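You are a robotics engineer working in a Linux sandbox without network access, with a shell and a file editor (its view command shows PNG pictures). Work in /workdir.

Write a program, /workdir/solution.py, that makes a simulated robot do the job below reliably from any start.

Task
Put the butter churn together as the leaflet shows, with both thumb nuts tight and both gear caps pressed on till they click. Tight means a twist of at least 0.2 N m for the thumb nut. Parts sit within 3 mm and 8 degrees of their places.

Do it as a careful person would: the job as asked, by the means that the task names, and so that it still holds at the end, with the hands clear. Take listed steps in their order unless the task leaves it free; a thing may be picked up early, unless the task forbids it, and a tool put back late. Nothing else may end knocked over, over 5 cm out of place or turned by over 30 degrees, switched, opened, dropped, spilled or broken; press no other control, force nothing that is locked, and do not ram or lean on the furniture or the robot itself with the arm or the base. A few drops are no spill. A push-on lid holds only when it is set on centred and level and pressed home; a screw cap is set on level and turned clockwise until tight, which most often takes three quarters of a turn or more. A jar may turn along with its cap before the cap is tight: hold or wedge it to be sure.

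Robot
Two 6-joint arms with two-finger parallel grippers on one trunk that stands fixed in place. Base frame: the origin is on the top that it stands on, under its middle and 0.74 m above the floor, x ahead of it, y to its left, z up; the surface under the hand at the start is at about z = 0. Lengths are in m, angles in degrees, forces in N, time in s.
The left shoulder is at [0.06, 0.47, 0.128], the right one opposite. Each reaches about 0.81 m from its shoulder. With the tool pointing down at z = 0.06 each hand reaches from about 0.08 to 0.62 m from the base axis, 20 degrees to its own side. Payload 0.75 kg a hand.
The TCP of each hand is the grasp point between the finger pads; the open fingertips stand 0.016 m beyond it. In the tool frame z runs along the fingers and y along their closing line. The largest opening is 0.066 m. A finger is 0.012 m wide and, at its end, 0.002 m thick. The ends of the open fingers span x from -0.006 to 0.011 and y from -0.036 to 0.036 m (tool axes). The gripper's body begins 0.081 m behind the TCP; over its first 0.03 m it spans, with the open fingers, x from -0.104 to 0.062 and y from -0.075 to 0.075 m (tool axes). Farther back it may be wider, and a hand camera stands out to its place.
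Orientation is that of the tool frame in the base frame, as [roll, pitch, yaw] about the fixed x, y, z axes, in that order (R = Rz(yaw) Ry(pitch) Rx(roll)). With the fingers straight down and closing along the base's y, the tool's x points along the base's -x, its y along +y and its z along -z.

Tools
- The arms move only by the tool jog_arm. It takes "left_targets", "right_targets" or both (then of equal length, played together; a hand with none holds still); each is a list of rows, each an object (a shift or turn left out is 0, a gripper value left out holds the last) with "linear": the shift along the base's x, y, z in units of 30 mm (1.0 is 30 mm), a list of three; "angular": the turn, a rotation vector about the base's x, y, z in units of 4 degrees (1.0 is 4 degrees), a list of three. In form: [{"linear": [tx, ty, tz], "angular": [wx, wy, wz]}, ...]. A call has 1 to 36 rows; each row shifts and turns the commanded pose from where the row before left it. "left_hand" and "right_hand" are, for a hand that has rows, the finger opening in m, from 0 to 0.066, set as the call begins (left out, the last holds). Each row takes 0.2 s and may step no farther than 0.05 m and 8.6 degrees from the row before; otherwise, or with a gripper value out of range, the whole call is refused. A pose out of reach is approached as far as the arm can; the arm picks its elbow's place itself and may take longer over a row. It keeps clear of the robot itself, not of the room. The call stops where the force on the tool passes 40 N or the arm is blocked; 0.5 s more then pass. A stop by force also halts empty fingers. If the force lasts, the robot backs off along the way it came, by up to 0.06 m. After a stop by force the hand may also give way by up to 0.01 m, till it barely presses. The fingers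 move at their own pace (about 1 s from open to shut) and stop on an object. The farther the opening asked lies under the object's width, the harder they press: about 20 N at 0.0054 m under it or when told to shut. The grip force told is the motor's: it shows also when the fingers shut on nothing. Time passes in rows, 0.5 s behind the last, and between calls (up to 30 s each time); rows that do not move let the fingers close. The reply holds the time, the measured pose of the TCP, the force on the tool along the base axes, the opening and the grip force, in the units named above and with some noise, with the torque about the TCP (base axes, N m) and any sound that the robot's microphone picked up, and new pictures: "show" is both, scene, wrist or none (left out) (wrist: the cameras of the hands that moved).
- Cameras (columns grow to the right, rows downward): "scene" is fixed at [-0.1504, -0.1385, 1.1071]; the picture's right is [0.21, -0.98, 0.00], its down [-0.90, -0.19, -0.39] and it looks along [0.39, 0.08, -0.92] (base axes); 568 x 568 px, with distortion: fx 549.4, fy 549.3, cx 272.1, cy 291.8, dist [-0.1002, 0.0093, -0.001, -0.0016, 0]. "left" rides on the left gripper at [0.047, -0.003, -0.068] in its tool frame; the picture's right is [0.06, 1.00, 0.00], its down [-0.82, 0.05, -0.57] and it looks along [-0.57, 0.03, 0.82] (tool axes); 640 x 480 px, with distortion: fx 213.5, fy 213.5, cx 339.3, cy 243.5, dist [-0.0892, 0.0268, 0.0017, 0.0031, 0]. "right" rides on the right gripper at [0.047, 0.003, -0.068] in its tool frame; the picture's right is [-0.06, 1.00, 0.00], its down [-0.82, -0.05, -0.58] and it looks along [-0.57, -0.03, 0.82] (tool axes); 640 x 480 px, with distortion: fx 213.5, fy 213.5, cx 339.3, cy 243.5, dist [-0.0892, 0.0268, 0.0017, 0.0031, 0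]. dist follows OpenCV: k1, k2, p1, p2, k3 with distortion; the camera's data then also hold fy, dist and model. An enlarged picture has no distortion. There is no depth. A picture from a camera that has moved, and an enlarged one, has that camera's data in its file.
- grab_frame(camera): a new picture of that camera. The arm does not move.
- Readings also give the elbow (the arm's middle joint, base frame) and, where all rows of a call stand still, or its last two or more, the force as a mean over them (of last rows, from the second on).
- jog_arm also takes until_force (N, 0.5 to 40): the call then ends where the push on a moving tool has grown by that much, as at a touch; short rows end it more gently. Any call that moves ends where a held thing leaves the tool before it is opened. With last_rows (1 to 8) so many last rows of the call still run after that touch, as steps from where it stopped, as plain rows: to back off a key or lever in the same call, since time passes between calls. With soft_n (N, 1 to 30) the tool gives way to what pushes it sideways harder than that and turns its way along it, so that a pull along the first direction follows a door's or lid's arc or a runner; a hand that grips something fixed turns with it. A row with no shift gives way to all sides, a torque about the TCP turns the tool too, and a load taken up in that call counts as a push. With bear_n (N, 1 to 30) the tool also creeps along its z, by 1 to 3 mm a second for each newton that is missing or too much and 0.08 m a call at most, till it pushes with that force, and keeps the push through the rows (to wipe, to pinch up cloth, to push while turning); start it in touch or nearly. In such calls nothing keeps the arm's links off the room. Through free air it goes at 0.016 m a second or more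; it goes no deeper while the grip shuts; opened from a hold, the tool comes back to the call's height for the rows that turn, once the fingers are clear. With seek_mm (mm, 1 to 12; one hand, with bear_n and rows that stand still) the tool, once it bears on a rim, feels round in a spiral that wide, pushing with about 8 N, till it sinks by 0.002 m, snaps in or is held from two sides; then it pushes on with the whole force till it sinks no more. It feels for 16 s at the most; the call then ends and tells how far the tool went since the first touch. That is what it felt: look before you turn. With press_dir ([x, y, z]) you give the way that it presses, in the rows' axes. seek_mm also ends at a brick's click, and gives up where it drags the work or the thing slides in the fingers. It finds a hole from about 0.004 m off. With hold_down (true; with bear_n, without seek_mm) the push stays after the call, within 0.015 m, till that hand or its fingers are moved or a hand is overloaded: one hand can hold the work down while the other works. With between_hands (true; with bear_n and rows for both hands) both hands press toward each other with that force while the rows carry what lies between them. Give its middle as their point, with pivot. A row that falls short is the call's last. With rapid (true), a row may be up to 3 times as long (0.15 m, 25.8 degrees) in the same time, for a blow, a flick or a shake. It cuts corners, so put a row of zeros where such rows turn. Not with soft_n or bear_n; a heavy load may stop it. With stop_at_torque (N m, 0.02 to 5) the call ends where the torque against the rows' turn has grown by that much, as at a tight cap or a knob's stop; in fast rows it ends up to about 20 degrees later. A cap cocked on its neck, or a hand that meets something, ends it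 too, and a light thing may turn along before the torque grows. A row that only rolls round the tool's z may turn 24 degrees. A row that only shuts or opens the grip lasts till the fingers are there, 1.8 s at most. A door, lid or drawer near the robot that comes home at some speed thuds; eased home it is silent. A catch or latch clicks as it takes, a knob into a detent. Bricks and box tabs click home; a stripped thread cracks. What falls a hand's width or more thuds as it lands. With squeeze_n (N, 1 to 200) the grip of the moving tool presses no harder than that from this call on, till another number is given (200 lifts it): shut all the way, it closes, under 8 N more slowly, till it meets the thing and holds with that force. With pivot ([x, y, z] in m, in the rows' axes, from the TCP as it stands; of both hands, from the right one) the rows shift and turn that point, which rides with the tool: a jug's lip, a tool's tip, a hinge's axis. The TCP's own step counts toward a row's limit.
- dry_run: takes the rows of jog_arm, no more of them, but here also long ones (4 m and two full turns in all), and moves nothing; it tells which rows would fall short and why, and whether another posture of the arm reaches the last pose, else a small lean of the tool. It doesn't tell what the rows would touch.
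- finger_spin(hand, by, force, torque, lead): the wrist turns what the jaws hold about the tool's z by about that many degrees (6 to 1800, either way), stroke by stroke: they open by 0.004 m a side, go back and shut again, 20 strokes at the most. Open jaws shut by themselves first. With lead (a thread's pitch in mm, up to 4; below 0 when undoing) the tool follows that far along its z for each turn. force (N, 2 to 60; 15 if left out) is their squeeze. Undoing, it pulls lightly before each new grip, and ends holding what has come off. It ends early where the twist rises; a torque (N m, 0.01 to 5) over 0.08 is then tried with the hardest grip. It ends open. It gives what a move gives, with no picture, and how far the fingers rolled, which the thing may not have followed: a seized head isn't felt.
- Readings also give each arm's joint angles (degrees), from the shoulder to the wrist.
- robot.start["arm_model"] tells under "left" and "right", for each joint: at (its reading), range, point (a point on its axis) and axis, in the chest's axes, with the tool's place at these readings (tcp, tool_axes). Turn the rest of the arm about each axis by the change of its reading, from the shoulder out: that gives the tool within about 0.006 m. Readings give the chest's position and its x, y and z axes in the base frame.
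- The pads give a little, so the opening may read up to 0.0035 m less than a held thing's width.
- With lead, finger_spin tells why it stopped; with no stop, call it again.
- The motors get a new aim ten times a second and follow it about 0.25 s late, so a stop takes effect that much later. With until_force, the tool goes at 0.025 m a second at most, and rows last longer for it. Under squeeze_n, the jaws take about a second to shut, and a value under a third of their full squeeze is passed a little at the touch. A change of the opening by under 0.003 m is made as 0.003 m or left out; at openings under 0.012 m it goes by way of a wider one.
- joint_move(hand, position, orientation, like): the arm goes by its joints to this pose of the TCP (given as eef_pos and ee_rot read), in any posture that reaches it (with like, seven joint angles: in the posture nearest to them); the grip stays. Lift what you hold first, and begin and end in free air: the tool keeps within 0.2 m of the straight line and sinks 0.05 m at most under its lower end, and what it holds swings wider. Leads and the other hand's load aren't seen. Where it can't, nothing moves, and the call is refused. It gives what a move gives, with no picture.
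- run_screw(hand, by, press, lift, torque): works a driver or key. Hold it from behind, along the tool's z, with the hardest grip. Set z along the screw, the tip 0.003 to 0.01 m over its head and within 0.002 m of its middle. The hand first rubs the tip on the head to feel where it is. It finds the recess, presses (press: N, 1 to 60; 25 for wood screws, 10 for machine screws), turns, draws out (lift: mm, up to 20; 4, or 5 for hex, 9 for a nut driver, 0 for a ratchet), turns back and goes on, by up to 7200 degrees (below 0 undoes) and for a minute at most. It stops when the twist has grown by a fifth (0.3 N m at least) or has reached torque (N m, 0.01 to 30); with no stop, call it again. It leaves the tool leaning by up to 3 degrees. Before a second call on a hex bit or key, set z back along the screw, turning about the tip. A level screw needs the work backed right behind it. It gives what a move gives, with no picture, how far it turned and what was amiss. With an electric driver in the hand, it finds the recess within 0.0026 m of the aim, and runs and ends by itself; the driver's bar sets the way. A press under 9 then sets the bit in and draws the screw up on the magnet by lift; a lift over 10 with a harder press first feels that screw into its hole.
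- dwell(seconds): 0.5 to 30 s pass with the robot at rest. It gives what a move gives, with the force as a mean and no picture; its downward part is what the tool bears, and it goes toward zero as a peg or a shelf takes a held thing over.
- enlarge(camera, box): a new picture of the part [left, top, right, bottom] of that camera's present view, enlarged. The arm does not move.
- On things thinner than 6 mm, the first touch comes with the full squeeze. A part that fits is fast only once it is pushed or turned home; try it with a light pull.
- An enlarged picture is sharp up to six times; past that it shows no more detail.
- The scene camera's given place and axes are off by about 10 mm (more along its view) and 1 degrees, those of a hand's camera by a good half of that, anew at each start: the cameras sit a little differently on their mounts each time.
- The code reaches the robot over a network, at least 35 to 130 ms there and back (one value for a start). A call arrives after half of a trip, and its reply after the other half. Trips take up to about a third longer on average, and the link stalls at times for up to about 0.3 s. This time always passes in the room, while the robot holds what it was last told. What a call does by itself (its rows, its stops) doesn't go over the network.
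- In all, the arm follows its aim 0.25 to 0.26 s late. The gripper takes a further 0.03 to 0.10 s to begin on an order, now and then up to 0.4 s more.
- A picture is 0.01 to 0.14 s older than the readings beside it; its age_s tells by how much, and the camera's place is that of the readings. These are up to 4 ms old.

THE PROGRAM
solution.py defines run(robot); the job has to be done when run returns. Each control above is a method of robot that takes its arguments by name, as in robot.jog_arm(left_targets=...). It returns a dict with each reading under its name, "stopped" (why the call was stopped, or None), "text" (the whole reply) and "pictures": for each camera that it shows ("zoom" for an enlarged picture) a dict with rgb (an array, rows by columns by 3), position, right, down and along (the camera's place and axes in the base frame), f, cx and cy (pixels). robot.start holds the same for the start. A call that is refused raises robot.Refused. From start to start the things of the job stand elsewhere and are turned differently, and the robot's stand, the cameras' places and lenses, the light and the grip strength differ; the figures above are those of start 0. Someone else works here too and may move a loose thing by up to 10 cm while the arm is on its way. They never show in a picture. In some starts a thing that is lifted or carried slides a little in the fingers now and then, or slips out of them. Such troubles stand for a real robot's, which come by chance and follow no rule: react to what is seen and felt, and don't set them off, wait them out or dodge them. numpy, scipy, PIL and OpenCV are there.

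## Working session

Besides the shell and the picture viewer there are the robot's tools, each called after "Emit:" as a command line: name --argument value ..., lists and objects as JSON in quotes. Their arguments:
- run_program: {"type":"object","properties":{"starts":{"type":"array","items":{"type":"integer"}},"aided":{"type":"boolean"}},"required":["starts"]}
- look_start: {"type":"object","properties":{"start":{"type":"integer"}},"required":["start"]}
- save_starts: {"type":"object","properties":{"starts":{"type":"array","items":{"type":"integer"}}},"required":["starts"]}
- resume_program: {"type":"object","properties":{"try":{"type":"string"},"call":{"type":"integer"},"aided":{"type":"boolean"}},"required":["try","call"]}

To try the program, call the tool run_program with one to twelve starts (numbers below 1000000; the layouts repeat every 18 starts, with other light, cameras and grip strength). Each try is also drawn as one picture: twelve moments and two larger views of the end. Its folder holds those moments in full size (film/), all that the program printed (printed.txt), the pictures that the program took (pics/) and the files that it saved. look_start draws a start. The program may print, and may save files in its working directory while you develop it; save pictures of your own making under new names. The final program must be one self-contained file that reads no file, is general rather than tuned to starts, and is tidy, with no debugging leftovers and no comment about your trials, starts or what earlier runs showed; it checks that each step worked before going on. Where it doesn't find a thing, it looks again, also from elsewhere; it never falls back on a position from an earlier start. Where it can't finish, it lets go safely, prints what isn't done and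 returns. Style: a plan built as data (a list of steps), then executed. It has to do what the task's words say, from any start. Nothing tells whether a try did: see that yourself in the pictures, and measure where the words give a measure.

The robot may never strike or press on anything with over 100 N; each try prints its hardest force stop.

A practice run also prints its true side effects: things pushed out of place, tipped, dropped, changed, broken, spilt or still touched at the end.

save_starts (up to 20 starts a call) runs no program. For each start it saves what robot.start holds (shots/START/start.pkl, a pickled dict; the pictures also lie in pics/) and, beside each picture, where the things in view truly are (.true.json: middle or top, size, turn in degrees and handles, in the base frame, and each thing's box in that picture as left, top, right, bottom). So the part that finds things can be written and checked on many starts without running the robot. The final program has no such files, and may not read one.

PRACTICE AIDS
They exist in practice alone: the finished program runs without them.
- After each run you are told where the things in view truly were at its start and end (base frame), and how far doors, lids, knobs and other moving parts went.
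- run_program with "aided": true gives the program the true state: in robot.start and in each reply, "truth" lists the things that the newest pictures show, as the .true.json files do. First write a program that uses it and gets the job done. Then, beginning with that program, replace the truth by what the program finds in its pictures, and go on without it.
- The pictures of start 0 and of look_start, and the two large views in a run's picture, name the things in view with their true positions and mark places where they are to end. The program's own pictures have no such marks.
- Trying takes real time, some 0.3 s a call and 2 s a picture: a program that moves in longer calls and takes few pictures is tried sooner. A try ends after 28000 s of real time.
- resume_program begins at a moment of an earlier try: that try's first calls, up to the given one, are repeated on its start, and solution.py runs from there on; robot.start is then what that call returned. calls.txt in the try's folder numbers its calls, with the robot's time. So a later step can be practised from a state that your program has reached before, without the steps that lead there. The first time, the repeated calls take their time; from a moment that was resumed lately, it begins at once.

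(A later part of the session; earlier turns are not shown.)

View /workdir/runs/025_start1/film.png

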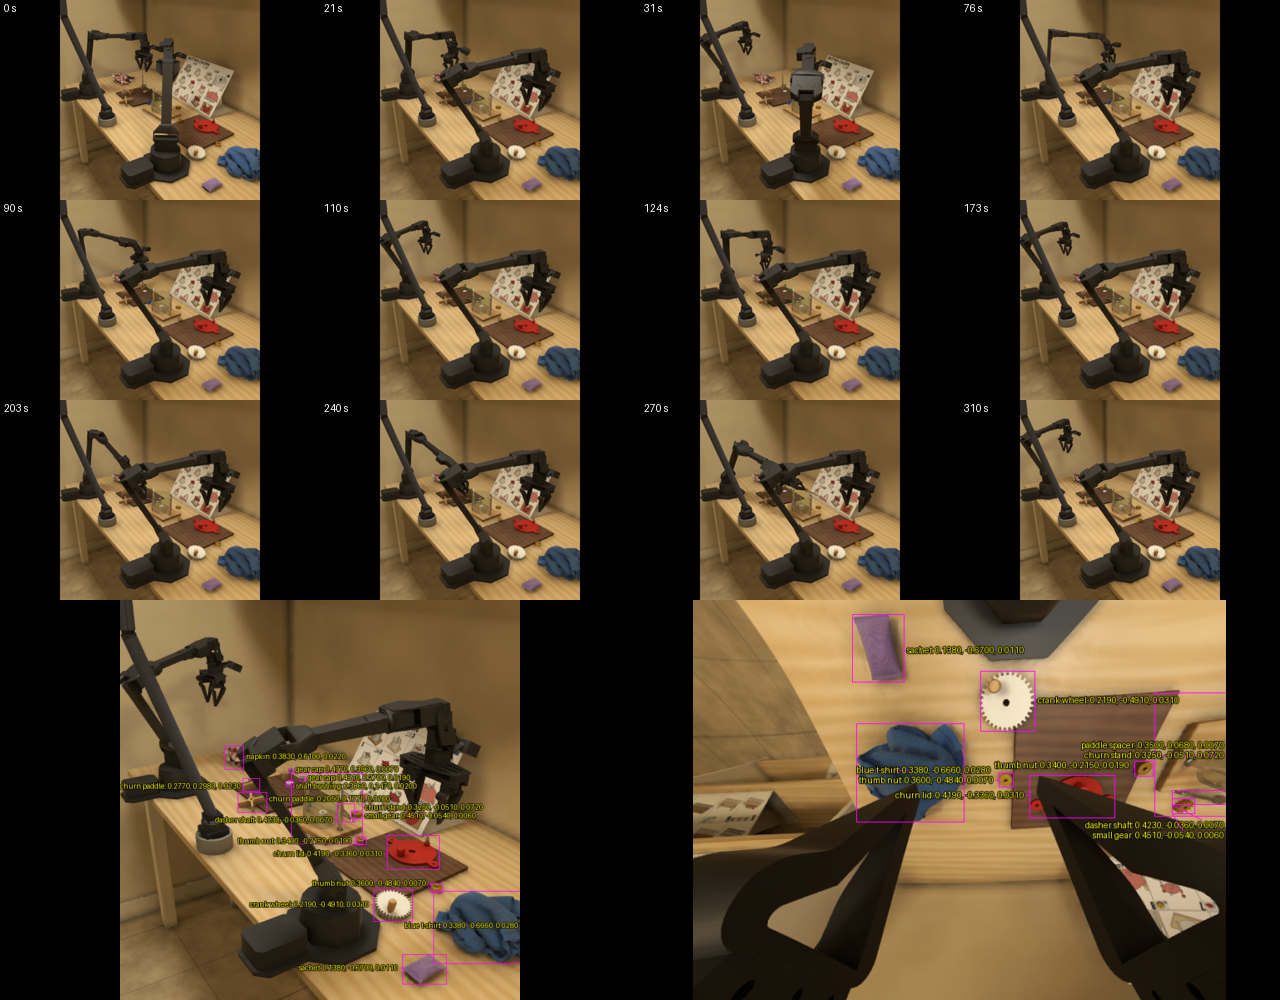

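```bash
cd /workdir; wc -l src/*; cat src/00_head.py src/10_shape.py src/20_view.py
```

```text
   107 src/00_head.py
   184 src/10_shape.py
   202 src/20_view.py
   165 src/30_parts.py
   268 src/40_arm.py
   110 src/50_calibrate.py
   137 src/60_scene.py
   154 src/70_measure.py
   216 src/72_search.py
   147 src/75_ways.py
   166 src/80_hands.py
   228 src/85_steps.py
    81 src/90_job.py
  2165 total
"""Assembles the butter churn as its leaflet shows.

Lengths are in mm and poses are 4 x 4 matrices. Every part has an edge model that is fitted to
enlarged pictures of the hand cameras: where it lies, how it sits in the fingers and whether it
has gone home. The job itself is the list PLAN at the end of the file.
"""
from contextlib import suppress
from copy import copy
from dataclasses import dataclass
from functools import lru_cache
from itertools import combinations, islice, product

import cv2
import numpy as np
from scipy.spatial import ConvexHull
from scipy.spatial.transform import Rotation

cv2.setNumThreads(1)


class Setback(Exception):
    """Something did not go as planned, and the step has to be begun anew."""


class Lost(Setback):
    """A thing is not where it was thought to be, so the table has to be searched again."""


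# ---------------------------------------------------------------- poses

X, Y, Z = np.eye(3)


def unit(v):
    v = np.asarray(v, float)
    return v / np.maximum(np.linalg.norm(v, axis=-1, keepdims=True), 1e-12)


def limited(v, length):
    return unit(v) * min(np.linalg.norm(v), length)


def rotation(vector):
    """The rotation matrix of a rotation vector in radians."""
    return cv2.Rodrigues(np.asarray(vector, float))[0]


def rotation_vector(matrix):
    return Rotation.from_matrix(matrix[:3, :3]).as_rotvec()


def pose(position=(0, 0, 0), axes=None):
    result = np.eye(4)
    result[:3, 3] = position
    if axes is not None:
        result[:3, :3] = axes[:3, :3]
    return result


def shift(x=0.0, y=0.0, z=0.0):
    return pose((x, y, z))


def turn(axis, degrees):
    return pose(axes=rotation(unit(axis) * np.radians(degrees)))


def inverse(frame):
    return np.linalg.inv(frame)


def apply(frame, points):
    return np.asarray(points, float) @ frame[:3, :3].T + frame[:3, 3]


def moved(frame, step):
    """The frame after a step (shift, rotation vector) in its own axes."""
    return frame @ pose(step[:3], rotation(step[3:]))


def difference(frame, other):
    """The step in the frame's own axes that leads to the other frame."""
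    relative = inverse(frame) @ other
    return np.r_[relative[:3, 3], rotation_vector(relative)]


def angle_between(a, b):
    return np.degrees(np.arccos(np.clip(unit(a) @ unit(b), -1, 1)))


def swing(a, b):
    """The smallest turn that takes direction a to direction b."""
    axis = np.cross(a, b)
    return turn(axis if np.linalg.norm(axis) > 1e-9 else X, angle_between(a, b))


def heading(frame):
    return np.degrees(np.arctan2(frame[1, 0] - frame[0, 1], frame[0, 0] + frame[1, 1]))


def wrapped(degrees, period=360.0):
    return (degrees + period / 2) % period - period / 2


def polar(radius, degrees):
    angle = np.radians(degrees)
    return np.stack(np.broadcast_arrays(radius * np.cos(angle), radius * np.sin(angle)), -1)


# ---------------------------------------------------------------- edge models

class Shape:
    """A rigid thing: sample points on its edges, and the solids that may hide them.

    An edge sample holds the centre of its rounding, its tangent, the normals of its two faces,
    the radius of the rounding and a weight. A sample on a round flank has no face normals; the
    sign of its radius tells which of the two outlines it stands for.
    """

    def __init__(self, spacing):
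        self.spacing = spacing
        self.edges = np.zeros((0, 14))
        self.tubes = []
        self.prisms = []

    def _add(self, points, tangents, first, second, radius, weight):
        points, tangents, first, second = np.broadcast_arrays(points, tangents, first, second)
        centres = points - radius * (first + second) / (1 + np.sum(first * second, 1))[:, None]
        rest = np.tile([radius, weight], (len(points), 1))
        if weight > 0:
            self.edges = np.vstack([self.edges, np.hstack([centres, tangents, first, second, rest])])

    def _stations(self, length, least=1):
        count = max(least, int(round(length / self.spacing)))
        return (np.arange(count)[:, None] + 0.5) / count

    def turned(self, outer, inner=(), at=(0, 0), weight=1.0, solid=True):
        """A body of revolution from the bottom up: rows of radius, height[, rounding[, weight]]."""
        outer, inner = ([tuple(row) + (0.0, 1.0)[len(row) - 2:] for row in rows] for rows in (outer, inner))
        core = inner[::-1] or [(0, outer[-1][1], 0, 0), (0, outer[0][1], 0, 0)]
        profile = np.array(outer + core, float)
        sides = np.roll(profile[:, :2], -1, 0) - profile[:, :2]
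        normals = unit(sides[:, ::-1] * [1, -1])
        centre = np.r_[at, 0.0]
        for i, (radius, height, rounding, share) in enumerate(profile):
            around = 360 * self._stations(2 * np.pi * radius, 16)[:, 0]
            out = np.c_[polar(1, around), 0 * around]
            first, second = (out * n[0] + Z * n[1] for n in (normals[i - 1], normals[i]))
            self._add(centre + radius * out + height * Z, np.cross(Z, out), first, second, rounding, share * weight)
        for (r0, z0, *_), (r1, z1, *_) in zip(outer, outer[1:]):
            if z1 - z0 > 2.5 and abs(r1 - r0) < 0.2 * (z1 - z0):
                along = 0.1 + 0.8 * self._stations(z1 - z0, 2)
                for radius in (r0 + r1) / 2 * np.array([1, -1]):
                    self._add(centre + (z0 + along * (z1 - z0)) * Z, Z, 0 * Z, 0 * Z, radius, weight)
        levels = np.unique(profile[:, 1]) if solid else []
        for z0, z1 in zip(levels, levels[1:]):
            ends = [z0 + 1e-6, z1 - 1e-6]
            outside, bore = (np.interp(ends, *np.array(rows)[:, 1::-1].T) for rows in (outer, core[::-1]))
            self.tubes.append((*at, z0, z1, outside.min(), bore.max()))
        return self

    def prism(self, loops, z0, z1, rounding=0.0, weight=1.0, upright=True, foot=0.5, gap=()):
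        """Outlines drawn up from z0 to z1: the outer one counter-clockwise, holes clockwise. A gap
        is a hole without edges of its own."""
        walls = [np.c_[gap, np.roll(gap, -1, 0) - gap]] if len(gap) else []
        for loop in loops:
            start = np.c_[loop, np.zeros(len(loop))]
            sides = np.roll(start, -1, 0) - start
            normals = unit(np.cross(sides, Z))
            walls.append(np.c_[start[:, :2], sides[:, :2]])
            for i, (corner, side, normal) in enumerate(zip(start, sides, normals)):
                length = np.linalg.norm(side)
                along = corner + side * (0.5 + (self._stations(length) - 0.5) * (1 - 2 * rounding / length))
                self._add(along + z1 * Z, unit(side), normal, Z, rounding, weight)
                self._add(along + z0 * Z, unit(side), normal, -Z, rounding, weight * foot)
                if upright and np.cross(normals[i - 1], normal)[2] > 0.5:
                    heights = z0 + (0.1 + 0.8 * self._stations(z1 - z0)) * (z1 - z0)
                    self._add(corner + heights * Z, Z, normals[i - 1], normal, rounding, weight)
        self.prisms.append((np.vstack(walls), z0, z1, rounding))
        return self

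    def wire(self, corners):
        """A line of edges that always shows as an outline."""
        for start, end in zip(np.array(corners[:-1], float), np.array(corners[1:], float)):
            along = 0.05 + 0.9 * self._stations(np.linalg.norm(end - start))
            self._add(start + along * (end - start), unit(end - start), 0 * Z, 0 * Z, 1e-6, 1.0)
        return self

    def joined(self, other, place=np.eye(4), weight=1.0):
        """This shape together with another that stands upright at the given place."""
        both = Shape(self.spacing)
        edges = other.edges.copy()
        edges[:, :12] = (edges[:, :12].reshape(-1, 3) @ place[:3, :3].T).reshape(-1, 12)
        edges[:, :3] += place[:3, 3]
        edges[:, 13] *= weight
        flat, (dx, dy, dz) = place[:2, :2], place[:3, 3]
        both.edges = np.vstack([self.edges, edges[edges[:, 13] > 0]])
        both.tubes = self.tubes + [(*(flat @ [x, y] + [dx, dy]), z0 + dz, z1 + dz, radius, bore)
                                   for x, y, z0, z1, radius, bore in other.tubes]
        both.prisms = self.prisms + [(np.c_[w[:, :2] @ flat.T + [dx, dy], w[:, 2:] @ flat.T], z0 + dz, z1 + dz, r)
                                     for w, z0, z1, r in other.prisms]
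        return both

    def balls(self):
        """Points with radii that stand for the thing when it is an obstacle."""
        slim = self.edges[np.abs(self.edges[:, 12]) < 14]
        _, chosen = np.unique(np.round(slim[:, :3] / 3), axis=0, return_index=True)
        return np.c_[slim[chosen, :3], np.abs(slim[chosen, 12])]

    def hides(self, points, eye):
        """Which of the points lie behind or in a solid, seen from the eye (own frame)."""
        hidden = np.zeros(len(points), bool)
        rays = eye - points
        climb = np.where(np.abs(rays[:, 2]) < 1e-6, 1e-6, rays[:, 2])

        def within(z0, z1):
            ends = np.clip(np.sort((np.array([[z0], [z1]]) - points[:, 2]) / climb, 0), 0, 1)
            which = np.flatnonzero((ends[1] > ends[0]) & ~hidden)
            first, last = (points[which, :2] + end[which, None] * rays[which, :2] for end in ends)
            return which, first, last - first

        for x, y, z0, z1, radius, bore in self.tubes:
            which, start, run = within(z0, z1)
            start = start - [x, y]
            share = np.clip(-np.sum(start * run, 1) / (np.sum(run * run, 1) + 1e-12), 0, 1)
            nearest = np.linalg.norm(start + share[:, None] * run, axis=1)
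            farthest = np.maximum(np.linalg.norm(start, axis=1), np.linalg.norm(start + run, axis=1))
            hidden[which] = (nearest < radius) & (farthest > bore)
        for walls, z0, z1, _ in self.prisms:
            which, start, run = within(z0, z1)
            run = run + 1e-6
            dx, dy = walls[:, 0] - start[:, :1], walls[:, 1] - start[:, 1:]
            across = run[:, :1] * walls[:, 3] - run[:, 1:] * walls[:, 2] + 1e-15
            on_ray = (dx * walls[:, 3] - dy * walls[:, 2]) / across
            on_wall = (dx * run[:, 1:] - dy * run[:, :1]) / across
            crossing = (on_wall >= 0) & (on_wall < 1) & (on_ray > 0)
            hidden[which] = (crossing & (on_ray < 1)).any(1) | (crossing.sum(1) % 2 == 1)
        return hidden

    def outline(self, eye):
        """The edges that show from the eye: points, tangents, outward normals, weights, and
        whether each is a silhouette."""
        centre, tangent, first, second = (self.edges[:, i:i + 3] for i in (0, 3, 6, 9))
        radius, weight = self.edges[:, 12:].T
        sight = unit(centre - eye)
        side = unit(np.cross(tangent, sight))
        middle = first + second
        flank = ~middle.any(1)
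        facing = np.c_[np.sum(first * sight, 1), np.sum(second * sight, 1)] < 0
        contour = flank | (facing[:, 0] != facing[:, 1])
        side *= np.where(flank, np.sign(radius), np.sign(np.sum(side * middle, 1)))[:, None]
        outward = np.where(contour[:, None], side, unit(middle))
        points = centre + np.abs(radius)[:, None] * outward
        weight = weight * np.where(contour, 1.0, np.where(radius > 0.45, 0.15, 0.6))
        shown = np.flatnonzero((flank | facing.any(1)) & (np.abs(np.sum(tangent * sight, 1)) < 0.98))
        clear = points + outward * np.where(flank, 0.2, 0.2 + 0.45 * radius)[:, None]
        shown = shown[~self.hides(clear[shown], eye)]
        return points[shown], tangent[shown], outward[shown], weight[shown], contour[shown]


def rectangle(length, width):
    return np.array([[1, -1], [1, 1], [-1, 1], [-1, -1]]) * [length / 2, width / 2]


def toothed(count, tooth):
    """The outline of a gear; a half tooth is given from the root up as radius and half width."""
    radius, half = np.array(tooth, float).T
    spread = np.degrees(np.arcsin(half / radius))
    angles = np.arange(count)[:, None] * 360 / count + np.r_[-spread, spread[::-1]]
    return polar(np.r_[radius, radius[::-1]], angles).reshape(-1, 2)


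class Hull:
    """The convex solid round some points."""

    def __init__(self, corners):
        self.corners = np.array(list(corners), float)
        self.planes = np.unique(ConvexHull(self.corners).equations.round(6), axis=0)

    def depths(self, points):
        return points @ self.planes[:, :3].T + self.planes[:, 3]

    def distance(self, points):
        return self.depths(points).max(1)

    def hides(self, points, eye):
        here, there = self.depths(points) - 0.4, self.depths(eye) - 0.4
        crossing = here / (here - there + 1e-12)
        enters = np.where(here > 0, np.where(there > 0, 2, crossing), 0).max(1)
        leaves = np.where(there > 0, np.where(here > 0, -1, crossing), 1).min(1)
        return enters < leaves


# ---------------------------------------------------------------- pictures and fitting

class View:
    """One picture with its lens; `frame` is the camera's pose."""

    def __init__(self, picture, frame=None):
        self.rgb = picture["rgb"]
        self.height, self.width = self.rgb.shape[:2]
        self.focal = np.array([picture["f"], picture.get("fy", picture["f"])])
        self.centre = np.array([picture["cx"], picture["cy"]])
        self.distortion = np.array(picture.get("dist", np.zeros(5)), float)
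        axes = np.c_[picture["right"], picture["down"], picture["along"]]
        self.frame = frame if frame is not None else pose(
            np.array(picture["position"]) * 1000, Rotation.from_matrix(axes).as_matrix())
        self.free = np.ones((self.height, self.width), np.uint8)
        self.screens = []

    def cover(self, hulls, frame):
        """Marks what those solids hide."""
        for hull in hulls:
            corners = apply(frame, hull.corners)
            points = (corners[:, None] + np.linspace(0, 1, 12)[:, None, None, None] * (corners - corners[:, None])).reshape(-1, 3)
            pixels = self.project(points[unit(points - self.eye) @ self.frame[:3, 2] > 0.35])
            outline = cv2.convexHull(np.clip(pixels, -3000, 3000).astype(np.int32))
            cv2.fillConvexPoly(self.free, outline, 0)
            cv2.polylines(self.free, [outline], True, 0, 5)

    @property
    def eye(self):
        return self.frame[:3, 3]

    @lru_cache(maxsize=8)
    def blurred(self, sigma):
        return cv2.GaussianBlur(self.rgb.astype(np.float32), (0, 0), sigma)

    def project(self, points):
        local = (np.asarray(points, float) - self.eye) @ self.frame[:3, :3]
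        x, y = np.moveaxis(local[..., :2] / np.maximum(local[..., 2:], 1e-3), -1, 0)
        if self.distortion.any():
            k1, k2, p1, p2, k3 = self.distortion
            square = np.minimum(x * x + y * y, 8.0)
            gain = 1 + square * (k1 + square * (k2 + square * k3))
            x, y = (x * gain + 2 * p1 * x * y + p2 * (square + 2 * x * x),
                    y * gain + 2 * p2 * x * y + p1 * (square + 2 * y * y))
        return np.stack([x, y], -1) * self.focal + self.centre

    def rays(self, pixels):
        flat = ((np.asarray(pixels, float) - self.centre) / self.focal).reshape(-1, 1, 2)
        if self.distortion.any():
            flat = cv2.undistortPointsIter(flat, np.eye(3), self.distortion, None, None, (3, 30, 1e-7))
        return unit(np.c_[flat[:, 0], np.ones(len(flat))]) @ self.frame[:3, :3].T

    def on_level(self, pixel, height):
        ray = self.rays(pixel)[0]
        return self.eye + ray * (height - self.eye[2]) / ray[2]

    def shows(self, points):
        pixels = self.project(points).round()
        inside = np.all((pixels > 3) & (pixels < np.array([self.width, self.height]) - 4), -1)
        inside &= unit(points - self.eye) @ self.frame[:3, 2] > 0.4
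        columns, rows = (pixels * inside[:, None]).astype(int).T
        return inside & (self.free[rows, columns] > 0)

    def colours(self, pixels, sigma=1.0):
        grid = np.asarray(pixels, np.float32)
        found = cv2.remap(self.blurred(sigma), grid.reshape(len(grid), -1, 2), None, cv2.INTER_LINEAR,
                          borderMode=cv2.BORDER_REPLICATE)
        return found.reshape(grid.shape[:-1] + (3,))

    def scale(self, point):
        """Pixels for each mm at that point."""
        ray = unit(point - self.eye)
        return np.linalg.norm(self.project(point + unit(np.cross(ray, self.frame[:3, 1]))) - self.project(point))


class Trace:
    """The model's edges in one view, and the picture's edges that lie beside them."""

    def __init__(self, view, shape, place, screens=(), limit=500):
        self.view = view
        points, tangents, outward, weight, contour = shape.outline(apply(inverse(place), view.eye))
        world = apply(place, points)
        keep = np.flatnonzero(view.shows(world))
        for screen, frame in (*view.screens, *screens):
            back = inverse(frame)
            keep = keep[~screen.hides(apply(back, world[keep]), apply(back, view.eye))]
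        if len(keep) > limit:
            keep = keep[np.linspace(0, len(keep) - 1, limit).astype(int)]
        self.points, self.weight, self.contour = points[keep], weight[keep], contour[keep]
        self.pixels = view.project(world[keep])
        self.along = unit(view.project(apply(place, self.points + 0.1 * tangents[keep])) - self.pixels)
        self.normals = self.along[:, ::-1] * [1, -1]
        out = view.project(apply(place, self.points + 0.1 * outward[keep])) - self.pixels
        self.normals *= np.where(np.sum(out * self.normals, 1) < 0, -1, 1)[:, None]
        self.offsets = self.strength = None

    def search(self, reach):
        """Finds the steps in colour across each edge, up to `reach` pixels to both sides."""
        pitch = max(1, int(reach / 7))
        stations = np.arange(-int(reach / pitch) - 2, int(reach / pitch) + 3) * pitch
        line = self.pixels[:, None] + stations[:, None] * self.normals[:, None]
        sigma = 0.8 * min(pitch, 3)
        profile = sum(self.view.colours(line + k * pitch * self.along[:, None], sigma) for k in (-1.5, 0, 1.5)) / 3
        slope = np.linalg.norm(profile[:, 2:] - profile[:, :-2], axis=2)
        before, here, after = slope[:, :-2], slope[:, 1:-1], slope[:, 2:]
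        peak = (here > before) & (here >= after)
        self.offsets = stations[2:-2] + pitch * peak * (after - before) / (2 * (2 * here - before - after) + 1e-6)
        contrast = here / (np.linalg.norm(profile[:, 2:-2], axis=2) + 40)
        self.strength = peak * contrast ** 2 / (contrast ** 2 + 0.05 ** 2) * (0.75 + 0.25 * np.minimum(contrast / 0.3, 1))
        return self

    def pulls(self, place, width):
        """For each sample: how far the picture's edge lies off it, and how surely."""
        drift = np.sum((self.view.project(apply(place, self.points)) - self.pixels) * self.normals, 1)
        gaps = self.offsets - drift[:, None]
        votes = self.strength * np.exp(-0.5 * (gaps / width) ** 2)
        total = votes.sum(1)
        return np.sum(votes * gaps, 1) / (total + 1e-9), total / (total + 0.15), votes.max(1)

    def jacobian(self, place):
        base = self.view.project(apply(place, self.points))
        slopes = np.stack([np.sum((self.view.project(apply(place, self.points + 0.01 * axis)) - base)
                                  * self.normals, 1) * 100 for axis in (X, Y, Z)], 1)
        return np.c_[slopes, np.cross(self.points, slopes)]


@dataclass
class Fit:
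    place: np.ndarray
    score: float
    count: float
    information: np.ndarray


def firmness(across, along, tilt, spin):
    """The information matrix of a guess that is good to so many mm and degrees (own axes)."""
    return np.diag(np.r_[across, across, along, np.radians([tilt, tilt, spin])] ** -2.0)


def fit(views, shape, place, prior, reaches=(14, 7, 4, 3), screens=(), anchor=None):
    """Moves the shape till its edges lie on those of the pictures."""
    anchor = place if anchor is None else anchor
    score, count, information = 0.0, 0.0, np.zeros((6, 6))
    for reach in reaches:
        traces = [Trace(view, shape, place, screens) for view in views]
        traces = [trace.search(reach) for trace in traces if len(trace.points)]
        if not traces:
            return Fit(place, 0.0, 0.0, np.zeros((6, 6)))
        slopes = np.vstack([trace.jacobian(place) for trace in traces])
        weight = np.concatenate([trace.weight for trace in traces])
        for width in reach * np.array([0.5, 0.45, 0.4, 0.35, 0.3]):
            gaps, trust, best = np.hstack([trace.pulls(place, width) for trace in traces])
            weighted = slopes.T * weight * trust / (4 * width ** 2)
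            information = weighted @ slopes
            step = np.linalg.solve(information + prior, weighted @ gaps + prior @ difference(place, anchor))
            place = moved(place, step)
        count = weight.sum()
        score = weight @ best / count
    return Fit(place, score, count, information)


def slide(view, shape, place, reach, screens=(), keep=1):
    """Tries the shape at all shifts across the line of sight, up to `reach` mm; gives the best
    places, each with its score."""
    trace = Trace(view, shape, place, screens, limit=160)
    if len(trace.points) < 8:
        return []
    middle = apply(place, trace.points.mean(0))
    scale = view.scale(middle)
    pitch = int(np.clip(round(np.ptp(trace.pixels, axis=0).max() / 60), 1, 4))
    span = int(min(reach * scale, 250) / pitch) + 1
    layers = edge_layers(view, pitch)
    total = np.zeros((2 * span + 1, 2 * span + 1), np.float32)
    kinds = np.round(np.arctan2(trace.normals[:, 1], trace.normals[:, 0]) / np.pi * len(layers)).astype(int)
    for (u, v), kind, weight in zip(np.round(trace.pixels / pitch).astype(int), kinds, trace.weight):
        top, left = max(span - v, 0), max(span - u, 0)
        patch = layers[kind % len(layers)][v - span + top:v + span + 1, u - span + left:u + span + 1]
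        total[top:top + patch.shape[0], left:left + patch.shape[1]] += weight * patch
    total /= trace.weight.sum()
    rows, columns = np.nonzero(total == cv2.dilate(total, np.ones((7, 7))))
    found = []
    for i in np.argsort(-total[rows, columns])[:keep]:
        ray = view.rays(view.project(middle) + (np.array([columns[i], rows[i]]) - span) * pitch)[0]
        offset = view.eye + ray * np.linalg.norm(middle - view.eye) - middle
        found.append((float(total[rows[i], columns[i]]), pose(offset) @ place))
    return found


@lru_cache(maxsize=2)
def edge_layers(view, pitch):
    """For eight directions: how clearly the thinned picture has an edge across it nearby."""
    image = view.blurred(0.8 * pitch)[::pitch, ::pitch]
    level = np.linalg.norm(image, axis=2) + 40
    du, dv = (cv2.Sobel(image, cv2.CV_32F, *order, scale=0.25) for order in ((1, 0), (0, 1)))
    uu, vv, uv = (np.sum(a * b, 2) / level ** 2 for a, b in ((du, du), (dv, dv), (du, dv)))
    power = uu + vv
    clarity = power / (power + 0.06 ** 2)
    layers = (clarity * ((c * c * uu + 2 * c * s * uv + s * s * vv) / (power + 1e-9)) ** 4
              for c, s in polar(1, np.arange(8) * 22.5).astype(np.float32))
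    return [cv2.GaussianBlur(layer, (0, 0), 0.8) - 0.5 * cv2.blur(layer, (15, 15)) for layer in layers]
```

```bash
cd /workdir; cat src/30_parts.py src/40_arm.py
```

```text
# ---------------------------------------------------------------- the gripper and the things

FINGER_EDGE = [(15.19, 14.67, -14), (9.15, 1.49, 16), (9.15, -0.08, 16), (-0.85, -0.08, 16), (-11.43, 2.89, -14)]
FINGER = [(16, (-0.85, 9.15), (-0.08, 1.49)), (-14, (-11.43, 15.19), (2.89, 14.67)), (-36, (-20, 20), (5, 25)),
          (-50, (-28, 30), (6, 29)), (-78, (-28, 30), (6, 29))]
GRIPPER_BODY = [Hull([*product((-24, 24), (-77, 77), [-76]), *product((-35, 35), (-77, 77), [-100, -114])]),
                Hull(product((24, 64), (-13, 13), (-100, -68))),
                Hull(product((-118, -35), (-24, 24), (-148, -99))),
                Hull(product((-38, 38), (-38, 38), (-225, -112)))]
PAD, FINGERTIP = np.array([3, 0, 13]), np.array([4.15, 0, 16])
ARM_LINK = Hull(product((-20, 320), (-35, 35), (-35, 35)))


def finger_points(points, opening):
    return [(np.array(points) + Y * opening / 2) * [1, side, 1] for side in (1, -1)]


@lru_cache(maxsize=None)
def fingers(opening):
    levels = [list(product(xs, ys, [z])) for z, xs, ys in FINGER]
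    return [Hull(points) for part in (levels[:3], levels[2:]) for points in finger_points(sum(part, []), opening)]


def finger_edges(opening):
    left, right = finger_points(FINGER_EDGE, opening)
    return Shape(1.0).wire(left).wire(right)


BOARD_HEIGHT = 12.0
BOARD_SIZES = {"dasher board": (260, 240), "lid board": (260, 280)}
BOARDS = {name: Shape(5).prism([rectangle(*size)], 0, BOARD_HEIGHT, 2) for name, size in BOARD_SIZES.items()}
HOLDER, HOLDER_FLOOR = (-85, 75), 16.0
HOLDER_SHAPE = Shape(3).turned([(16, BOARD_HEIGHT), (16, 36)], [(5, HOLDER_FLOOR), (5, 36)], at=HOLDER)

PLATE_SIZE, PLATE_TOP, BEARING_TOP, JAR_TOP, STUD_TOP, POST_SPAN = (200, 140), 17.5, 46.0, 120.0, 145.0, 78.0
LID_LEVEL, LID_THICKNESS, AXLE, BOSS_TOP = 121.5, 6.7, (0, 55), 15.2


def stand_shape():
    bearing = Shape(1.5).turned([(12, 24, 0, 0.3), (12, BEARING_TOP, 0.5)], [(4.8, 24), (4.8, BEARING_TOP - 2.6), (7.4, BEARING_TOP)])
    post = Shape(2).turned([(9, PLATE_TOP), (9, 22), (5.4, 22), (5.4, JAR_TOP - 1), (2.8, JAR_TOP - 1), (2.8, STUD_TOP, 0.8)])
    jar = Shape(5).turned([(59.8, PLATE_TOP), (59.8, JAR_TOP)], [(56.7, 22), (56.7, JAR_TOP)], solid=False)
    return (Shape(5).prism([rectangle(*PLATE_SIZE)], 0, PLATE_TOP, 2.5).joined(bearing, weight=2).joined(jar, weight=0.4)
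            .joined(post, shift(POST_SPAN)).joined(post, shift(-POST_SPAN)))


def shaft_shape():
    return (Shape(1.5).turned([(4, 0, 1.5), (4, 20), (10.5, 20), (10.5, 24)]).prism([rectangle(7.9, 7.9)], 24, 85)
            .turned([(4, 85), (4, 108.6, 0.5)]).prism([rectangle(5.3, 5.3)], 108.6, 122).turned([(2.2, 122), (2.2, 130, 1.5)]))


def paddle_shape():
    shape = Shape(2.5).prism([polar(12.1, np.arange(24) * 15), rectangle(8.7, 8.7)[::-1]], 0, 22)
    for quarter in range(4):
        shape = shape.joined(Shape(2.5).prism([rectangle(38, 7) + [27, 0]], 0, 22, 1), turn(Z, 90 * quarter))
    return shape


def spacer_shape():
    return Shape(1.5).turned([(11.4, 0, 0, 0), (12, 0.6), (12, 13.4), (11.4, 14, 0, 0.3)], [(6.2, 0), (6.2, 13), (7.2, 14)])


def lid_shape():
    top = LID_THICKNESS
    shape = Shape(3).turned([(63, 0), (63, top, 0.7)], [(8.5, 0), (8.5, top - 0.8), (9.3, top)])
    for x in (POST_SPAN, -POST_SPAN):
        ear = Shape(2).turned([(13.5, 0), (13.5, top, 0.5)], [(3.7, 0), (3.7, top - 1), (4.7, top)], at=(x, 0))
        shape = shape.joined(ear.prism([rectangle(14, 23) + [x - np.sign(x) * 14, 0]], 0, top - 0.3))
    knob = Shape(2).turned([(10, top), (10, top + 8, 0, 0), (11, top + 8, 0, 0), (11, 29.5, 3)], at=(0, -40))
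    axle = Shape(1).turned([(8, top), (8, BOSS_TOP), (4.9, BOSS_TOP), (4.9, 28, 1), (2.2, 28), (2.2, 36, 1)], at=AXLE)
    return shape.joined(knob).joined(axle)


def nut_shape():
    body, face = (polar(np.tile([radius, radius - 0.85], 24), np.arange(48) * 7.5) for radius in (13.6, 13.05))
    return (Shape(1.5).prism([body], 4.2, 13.35, upright=False, weight=0.7, gap=rectangle(10, 10))
            .prism([face], 13.35, 14, upright=False, foot=0, gap=rectangle(10, 10))
            .turned([(8.5, 0, 0.5), (8.5, 4.2, 0, 0), (7.5, 4.2, 0, 0), (7.5, 14, 0, 0)], [(3.45, 0), (3.45, 13), (4.45, 14)]))


def bushing_shape():
    return Shape(1.5).turned([(8, 0, 0.5), (8, 8.5, 0, 0), (12.5, 8.5), (12.5, 15.5), (12, 16, 0, 0.3)],
                             [(4.3, 0), (4.3, 15.3), (5, 16)])


def wheel_shape():
    teeth = toothed(32, [(37.2, 1.97), (40, 1.66), (42.35, 0.65)])
    disc = Shape(2.5).prism([teeth, polar(5.3, -np.arange(24) * 15)], 0, 12, upright=False)
    handle = Shape(2).turned([(5.5, 12), (5.5, 17, 0, 0), (8.5, 20, 2), (9.1, 46, 4)], at=(27.5, 0))
    return handle.joined(disc, turn(Z, 360 / 64))


def gear_shape():
    teeth = toothed(12, [(12.2, 1.93), (15.08, 1.54), (17.27, 0.62)])
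    shape = Shape(1.5).prism([teeth, rectangle(5.94, 5.94)[::-1]], 0, 12, upright=False)
    shape.edges[np.linalg.norm(shape.edges[:, :2], axis=1) < 6, 13] *= 2.5
    return shape


def cap_shape():
    return Shape(1.0).turned([(8.35, 0, 0.5), (8.35, 11), (4.9, 14)])


@dataclass(eq=False)
class Kind:
    """A kind of part, with its origin under its middle.

    It fits the same after a turn by `period` degrees (0: any turn), its finest pattern repeats after
    `ripple` degrees, and it may be found tipped by up to `tumble` degrees (90: both faces are alike).
    It is pinched at `grip`, where it is `width` wide, from one of the `azimuths`, and it goes on
    its guide by its `holes`.
    """

    name: str
    shape: Shape
    hue: str = "wood"
    period: float = 0
    ripple: float = 0
    tumble: float = 180
    grip: tuple = (0, 0, 7)
    width: float = 0
    azimuths: tuple = tuple(range(0, 360, 15))
    holes: tuple = ((0, 0),)

    def __post_init__(self):
        self.balls = self.shape.balls()
        rims = self.shape.edges[self.shape.edges[:, 6:12].any(1)]
        points, roundings = rims[:, :3], rims[:, 12:13]
        self.height = np.max(points[:, 2:] + roundings)
        self.radius = np.linalg.norm(points[:, :2], axis=1).max()
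        self.middle = self.height / 2 * Z
        self.size = np.hypot(self.radius, self.height / 2)
        directions = unit(list(product((-2, -1, 0, 1, 2), (-2, -1, 0, 1, 2), (-2, 0, 2))))
        farthest = np.argmax(points @ directions.T + roundings, 0)
        self.hull = Hull(points[farthest] + roundings[farthest] * directions)

    def turned(self, axes):
        """The part after that turn about its middle."""
        return pose(self.middle) @ axes @ pose(-self.middle)

    def alike(self, place, reference):
        """Of the places that look the same as that one, the nearest to the reference."""
        if self.tumble == 90 and place[:3, 2] @ reference[:3, 2] < 0:
            place = place @ self.turned(turn(X, 180))
        spin, step = heading(inverse(place) @ reference), self.period or self.ripple
        return place @ turn(Z, step * round(spin / step) if step else spin)


STAND = Kind("stand", stand_shape(), period=180, ripple=180)
STAND.balls = np.vstack([STAND.balls, [(*polar(58.3, angle), z, 2) for angle in range(0, 360, 8) for z in (45, 70, 95)]])
SHAFT = Kind("shaft", shaft_shape(), period=90, ripple=90, grip=(0, 0, 102), width=8)
PADDLE = Kind("paddle", paddle_shape(), period=90, ripple=90, tumble=90, grip=(0, 0, 17), width=24.2, azimuths=(45, 135, 225, 315))
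SPACER = Kind("spacer", spacer_shape(), "blue", tumble=90, width=24)
LID = Kind("lid", lid_shape(), "red", period=360, ripple=360, tumble=20, grip=(0, -40, 18), width=22,
           azimuths=(240, 255, 270, 285, 300), holes=((POST_SPAN, 0), (-POST_SPAN, 0)))
NUT = Kind("thumb nut", nut_shape(), "brass", ripple=15, grip=(0, 0, 6), width=26.5)
BUSHING = Kind("bushing", bushing_shape(), "white", grip=(0, 0, 13), width=25)
WHEEL = Kind("crank wheel", wheel_shape(), "white", period=360, ripple=11.25, tumble=20, grip=(27.5, 0, 30), width=18,
             azimuths=tuple(range(-90, 105, 15)))
GEAR = Kind("small gear", gear_shape(), "brass", period=90, ripple=30, tumble=90, grip=(0, 0, 6.5), width=33.5,
            azimuths=tuple(range(15, 360, 30)))
CAP = Kind("gear cap", cap_shape(), "green", grip=(0, 0, 6.5), width=16.7)
LOOKALIKES = (NUT, GEAR, BUSHING)


# ---------------------------------------------------------------- arms

class Linkage:
    """An arm's geometry. Its six angles, in degrees, are waist, shoulder and elbow, then roll,
    pitch and spin of the wrist; all are zero when the arm points straight ahead."""

    TOOL = pose(axes=np.array([[0, 0, 1.0], [0, 1, 0], [-1, 0, 0]]))

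    def __init__(self, model, chest_height):
        points = np.array(model["point"]) * 1000
        tcp = np.array(model["tcp"]) * 1000
        self.shoulder = points[1] + chest_height * Z
        self.upper, self.fore, self.hand = np.linalg.norm(np.diff([*points[[1, 3, 5]], tcp], axis=0), axis=1)
        start = self.angles(pose(tcp + chest_height * Z, np.array(model["tool_axes"]).T))
        real = [0, 1, 3, 4, 5, 6]
        self.limits = np.array(model["range"])[real]
        self.limits[1:3] += (start - np.array(model["at"])[real])[1:3, None]
        self.limits[4, 1] -= 5

    def frames(self, angles):
        """The frames of upper arm, forearm and tool."""
        upper = pose(self.shoulder) @ turn(Z, angles[0]) @ turn(Y, angles[1])
        fore = upper @ shift(x=self.upper) @ turn(Y, angles[2]) @ turn(X, angles[3])
        wrist = fore @ shift(x=self.fore) @ turn(Y, angles[4]) @ turn(X, angles[5])
        return upper, fore, wrist @ shift(x=self.hand) @ self.TOOL

    def tool(self, angles):
        return self.frames(angles)[2]

    def angles(self, tool):
        x, y, z = tool[:3, 3] - self.hand * tool[:3, 2] - self.shoulder
        bend = np.arccos(np.clip((x * x + y * y + z * z - self.upper ** 2 - self.fore ** 2)
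                                 / (2 * self.upper * self.fore), -1, 1))
        rise = np.arctan2(z, np.hypot(x, y)) + np.arctan2(self.fore * np.sin(bend), self.upper + self.fore * np.cos(bend))
        waist = np.arctan2(y, x)
        rest = (rotation(waist * Z) @ rotation((bend - rise) * Y)).T @ tool[:3, :3] @ self.TOOL[:3, :3].T
        return np.degrees([waist, -rise, bend, np.arctan2(rest[1, 0], -rest[2, 0]),
                           np.arccos(np.clip(rest[0, 0], -1, 1)), np.arctan2(rest[0, 1], rest[0, 2])])

    def slack(self, angles):
        """How many degrees the arm is from a joint's end, from full stretch and from a straight wrist."""
        return min(np.min(angles - self.limits[:, 0]), np.min(self.limits[:, 1] - angles),
                   (angles[2] - 20) / 2, angles[4] - 12, 100 - abs(angles[3]))


class Arm:
    """One arm with its hand camera. Poses are true ones unless they are called readings; `aim` is
    the direction that the fingers are told to have."""

    SAG = 1.35

    def __init__(self, robot, name):
        self.robot, self.name = robot, name
        self.linkage = Linkage(robot.start["arm_model"][name], round(1000 * robot.start["chest position"][2]))
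        self.offsets = np.zeros(6)
        self.flange = np.eye(4)
        self.lens = View(robot.start["pictures"][name])
        self.note(robot.start)
        self.mount = self.told_mount = inverse(self.reading) @ self.lens.frame
        self.mount_score = 0.0
        self.aim = self.unsagged()
        self.jaws = self.opening
        self.load = None
        self.clicks = 0

    def note(self, reply):
        position, angles, force = (np.array(reply[f"{self.name}_{key}"]) for key in ("eef_pos", "ee_rot", "wrist_force"))
        self.reading = pose(1000 * position, Rotation.from_euler("xyz", angles, degrees=True).as_matrix())
        self.force = force
        self.opening = 1000 * reply[f"{self.name}_opening"]
        return reply

    def unsagged(self):
        """The direction that the fingers would have if the joints did not give under the arm's weight."""
        hinge = np.cross(Z, self.reading[:3, 3] - self.linkage.shoulder)
        return apply(turn(hinge, -self.SAG), self.reading[:3, 2])

    def unload(self):
        if self.load:
            self.load.place = self.tool @ self.load.grip
            self.load.grip = self.load = None

    def true(self, reading):
        return self.linkage.tool(self.linkage.angles(reading) + self.offsets) @ self.flange

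    def angles(self, tool):
        """The angles that the motors read when the tool truly is at that pose."""
        return self.linkage.angles(tool @ inverse(self.flange)) - self.offsets

    def told(self, tool):
        return self.linkage.tool(self.angles(tool))

    @property
    def tool(self):
        return self.true(self.reading)

    def slack(self, tool):
        return self.linkage.slack(self.angles(tool))

    def reaches(self, tool):
        """Whether the arm can take that pose; close to its own base the robot is asked, with a margin."""
        slack = self.slack(tool)
        if slack < 2 or self.angles(tool)[2] < 130:
            return slack >= 2
        inward = unit((self.linkage.shoulder - tool[:3, 3]) * [1, 1, 0])
        here, there = self.linkage.angles(self.reading), self.angles(pose(10 * inward - 6 * Z) @ tool)
        stops = [self.linkage.tool(here + share * (there - here)) for share in np.linspace(0, 1, 7)]
        steps = [change(*pair) for pair in zip(stops, stops[1:])]
        return "fall short" not in self.robot.dry_run(**{f"{self.name}_targets": as_rows(steps)})["text"]

    def raised(self, tool, height, inward=0.0):
        """That pose at least so high, and drawn toward the shoulder as asked or as reach demands."""
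        home = (self.linkage.shoulder - tool[:3, 3]) * [1, 1, 0]
        inward = min(inward, max(np.linalg.norm(home) - 220, 0))
        for extra in range(0, 200, 10):
            result = pose(max(height - tool[2, 3], 0) * Z + (inward + extra) * unit(home)) @ tool
            if self.slack(result) > min(3, self.slack(tool) - 0.01):
                return result
        return tool

    def sweep(self, first, last):
        """Joint angles from first to last, in steps that a row can take."""
        shares = np.linspace(0, 1, 7)
        tools = [self.linkage.tool(first + share * (last - first)) for share in shares]
        count = int(6 * max(max(gap(a, b) / 36, twist(a, b) / 7.5) for a, b in zip(tools, tools[1:]))) + 1
        return [first + (last - first) * (i + 1) / count for i in range(count)]

    def play(self, steps, jaws=None, **options):
        """Moves the command by the steps, one for each row: a shift and a rotation vector in base
        axes. Tells whether the rows were ended by the twist that was asked for."""
        if jaws is not None:
            self.jaws = float(np.clip(jaws, 0, 66))
            options[f"{self.name}_hand"] = self.jaws / 1000
        for batch in np.split(np.array(steps), range(36, len(steps), 36)):
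            reply = self.note(self.robot.jog_arm(**{f"{self.name}_targets": as_rows(batch)}, **options))
            self.clicks += "click" in reply["text"]
            if reply["stopped"] or "out of reach" in reply["text"]:
                return self.ended_early(reply["stopped"] or "")
            for step in batch:
                self.aim = rotation(step[3:]) @ self.aim
        return False

    def ended_early(self, reason):
        self.aim = self.unsagged()
        twisted, slipped = "the torque grew" in reason, "left the tool" in reason
        if slipped and self.load:
            self.unload()
            raise Lost(f"a part slipped out of the {self.name} hand")
        if reason and not twisted and not slipped:
            raise Setback(f"the {self.name} arm was stopped: {reason}")
        return twisted

    def follow(self, readings, jaws=None):
        self.play([change(*pair) for pair in zip([self.reading] + readings, readings)], jaws)

    def go(self, goal, stride):
        """Moves straight toward the goal, by as much as the tool is short of it."""
        self.follow(between(self.reading, self.told(goal), stride))

    def nudge(self, way, spin=(0, 0, 0)):
        self.play([np.r_[limited(way, 40), limited(spin, np.radians(5))]])

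    def relax(self):
        """Takes back the sideways pull that was needed to overcome the joints' friction."""
        self.nudge(limited(0.5 * self.force * [1, 1, 0], 3.5))

    def settle(self, goal, within):
        """Works the tool through the joints' friction to a goal close by."""
        for _ in range(8):
            if gap(self.tool, goal) > within:
                self.nudge(*np.split(0.8 * change(self.tool, goal), 2))
        self.relax()

    def back_off(self):
        """Takes a push away, till the tool begins to rise."""
        height = self.reading[2, 3]
        for _ in range(12):
            if self.reading[2, 3] < height + 3:
                self.nudge(10 * Z)

    @property
    def spin(self):
        return self.linkage.angles(self.reading)[5]

    def roll(self, degrees, stride, sinking=0.0, **options):
        """Turns the hand about its own axis, clockwise as seen from the wrist, and lowers it meanwhile."""
        count = int(abs(degrees) / stride) + 1
        return self.play([np.r_[-sinking * Z, self.aim * np.radians(degrees)] / count] * count, **options)

    def hold(self, rows, **options):
        self.play(np.zeros((rows, 6)), **options)

    def grip(self, jaws):
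        """Opens or shuts the fingers and waits for them."""
        self.hold(2 + int(abs(jaws - self.opening) / 15), jaws=jaws)

    def picture(self, around=None, radius=0.0):
        """A new picture, if asked enlarged to a ball round that point."""
        if around is None:
            picture = self.robot.grab_frame(camera=self.name)["pictures"][self.name]
        else:
            self.lens.frame = self.tool @ self.mount
            half = np.clip(radius * self.lens.scale(around), 40, 230) * np.array([4 / 3, 1])
            size = np.array([self.lens.width, self.lens.height])
            middle = np.clip(self.lens.project(around), half, size - half)
            box = np.r_[middle - half, middle + half].round().astype(int).tolist()
            picture = self.robot.enlarge(camera=self.name, box=box)["pictures"]["zoom"]
        view = View(picture)
        view.arm, view.reading = self, view.frame @ inverse(self.told_mount)
        view.screens = self.screens(self.posed(view).tool)
        return view

    def survey_picture(self):
        """A new picture of the whole view, with the fingers marked on it."""
        view = self.picture()
        view.cover(fingers(round(self.opening)), view.tool)
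        view.screens = view.screens[len(fingers(0)):]
        return view

    def screens(self, tool):
        """What rides with the hand and hides things from its camera."""
        load = [(self.load.kind.shape, tool @ self.load.grip)] if self.load else []
        return [(finger, tool) for finger in fingers(round(self.opening))] + load

    def foreseen(self, tool):
        """The camera's view from that pose, without a picture."""
        view = copy(self.lens)
        view.frame, view.screens = tool @ self.mount, self.screens(tool)
        return view

    def posed(self, view):
        view.tool = self.true(view.reading)
        view.frame = view.tool @ self.mount
        return view


def as_rows(steps):
    return [{"linear": (step[:3] / 30).tolist(), "angular": (np.degrees(step[3:]) / 4).tolist()} for step in np.array(steps)]


def gap(first, second):
    return np.linalg.norm(first[:3, 3] - second[:3, 3])


def twist(first, second):
    """The angle of the turn from one pose to another."""
    return np.degrees(np.linalg.norm(change(first, second)[3:]))


def change(start, end):
    """The shift and the rotation vector, in base axes, from one pose to another."""
    return np.r_[end[:3, 3] - start[:3, 3], rotation_vector(end[:3, :3] @ start[:3, :3].T)]


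def between(start, end, stride):
    """Poses along the straight way, the end included."""
    way, spin = np.split(change(start, end), 2)
    count = int(max(gap(start, end) / stride, twist(start, end) / 7)) + 1
    return [pose(start[:3, 3] + share * way, rotation(share * spin) @ start[:3, :3])
            for share in np.arange(1, count + 1) / count]


def upright(position, azimuth=0.0, lean=0.0):
    """A tool pose with the fingers down. The camera looks toward the azimuth; a lean tips the
    fingers that way too."""
    return pose(position) @ turn(Z, azimuth) @ turn(Y, 180 - lean)
```

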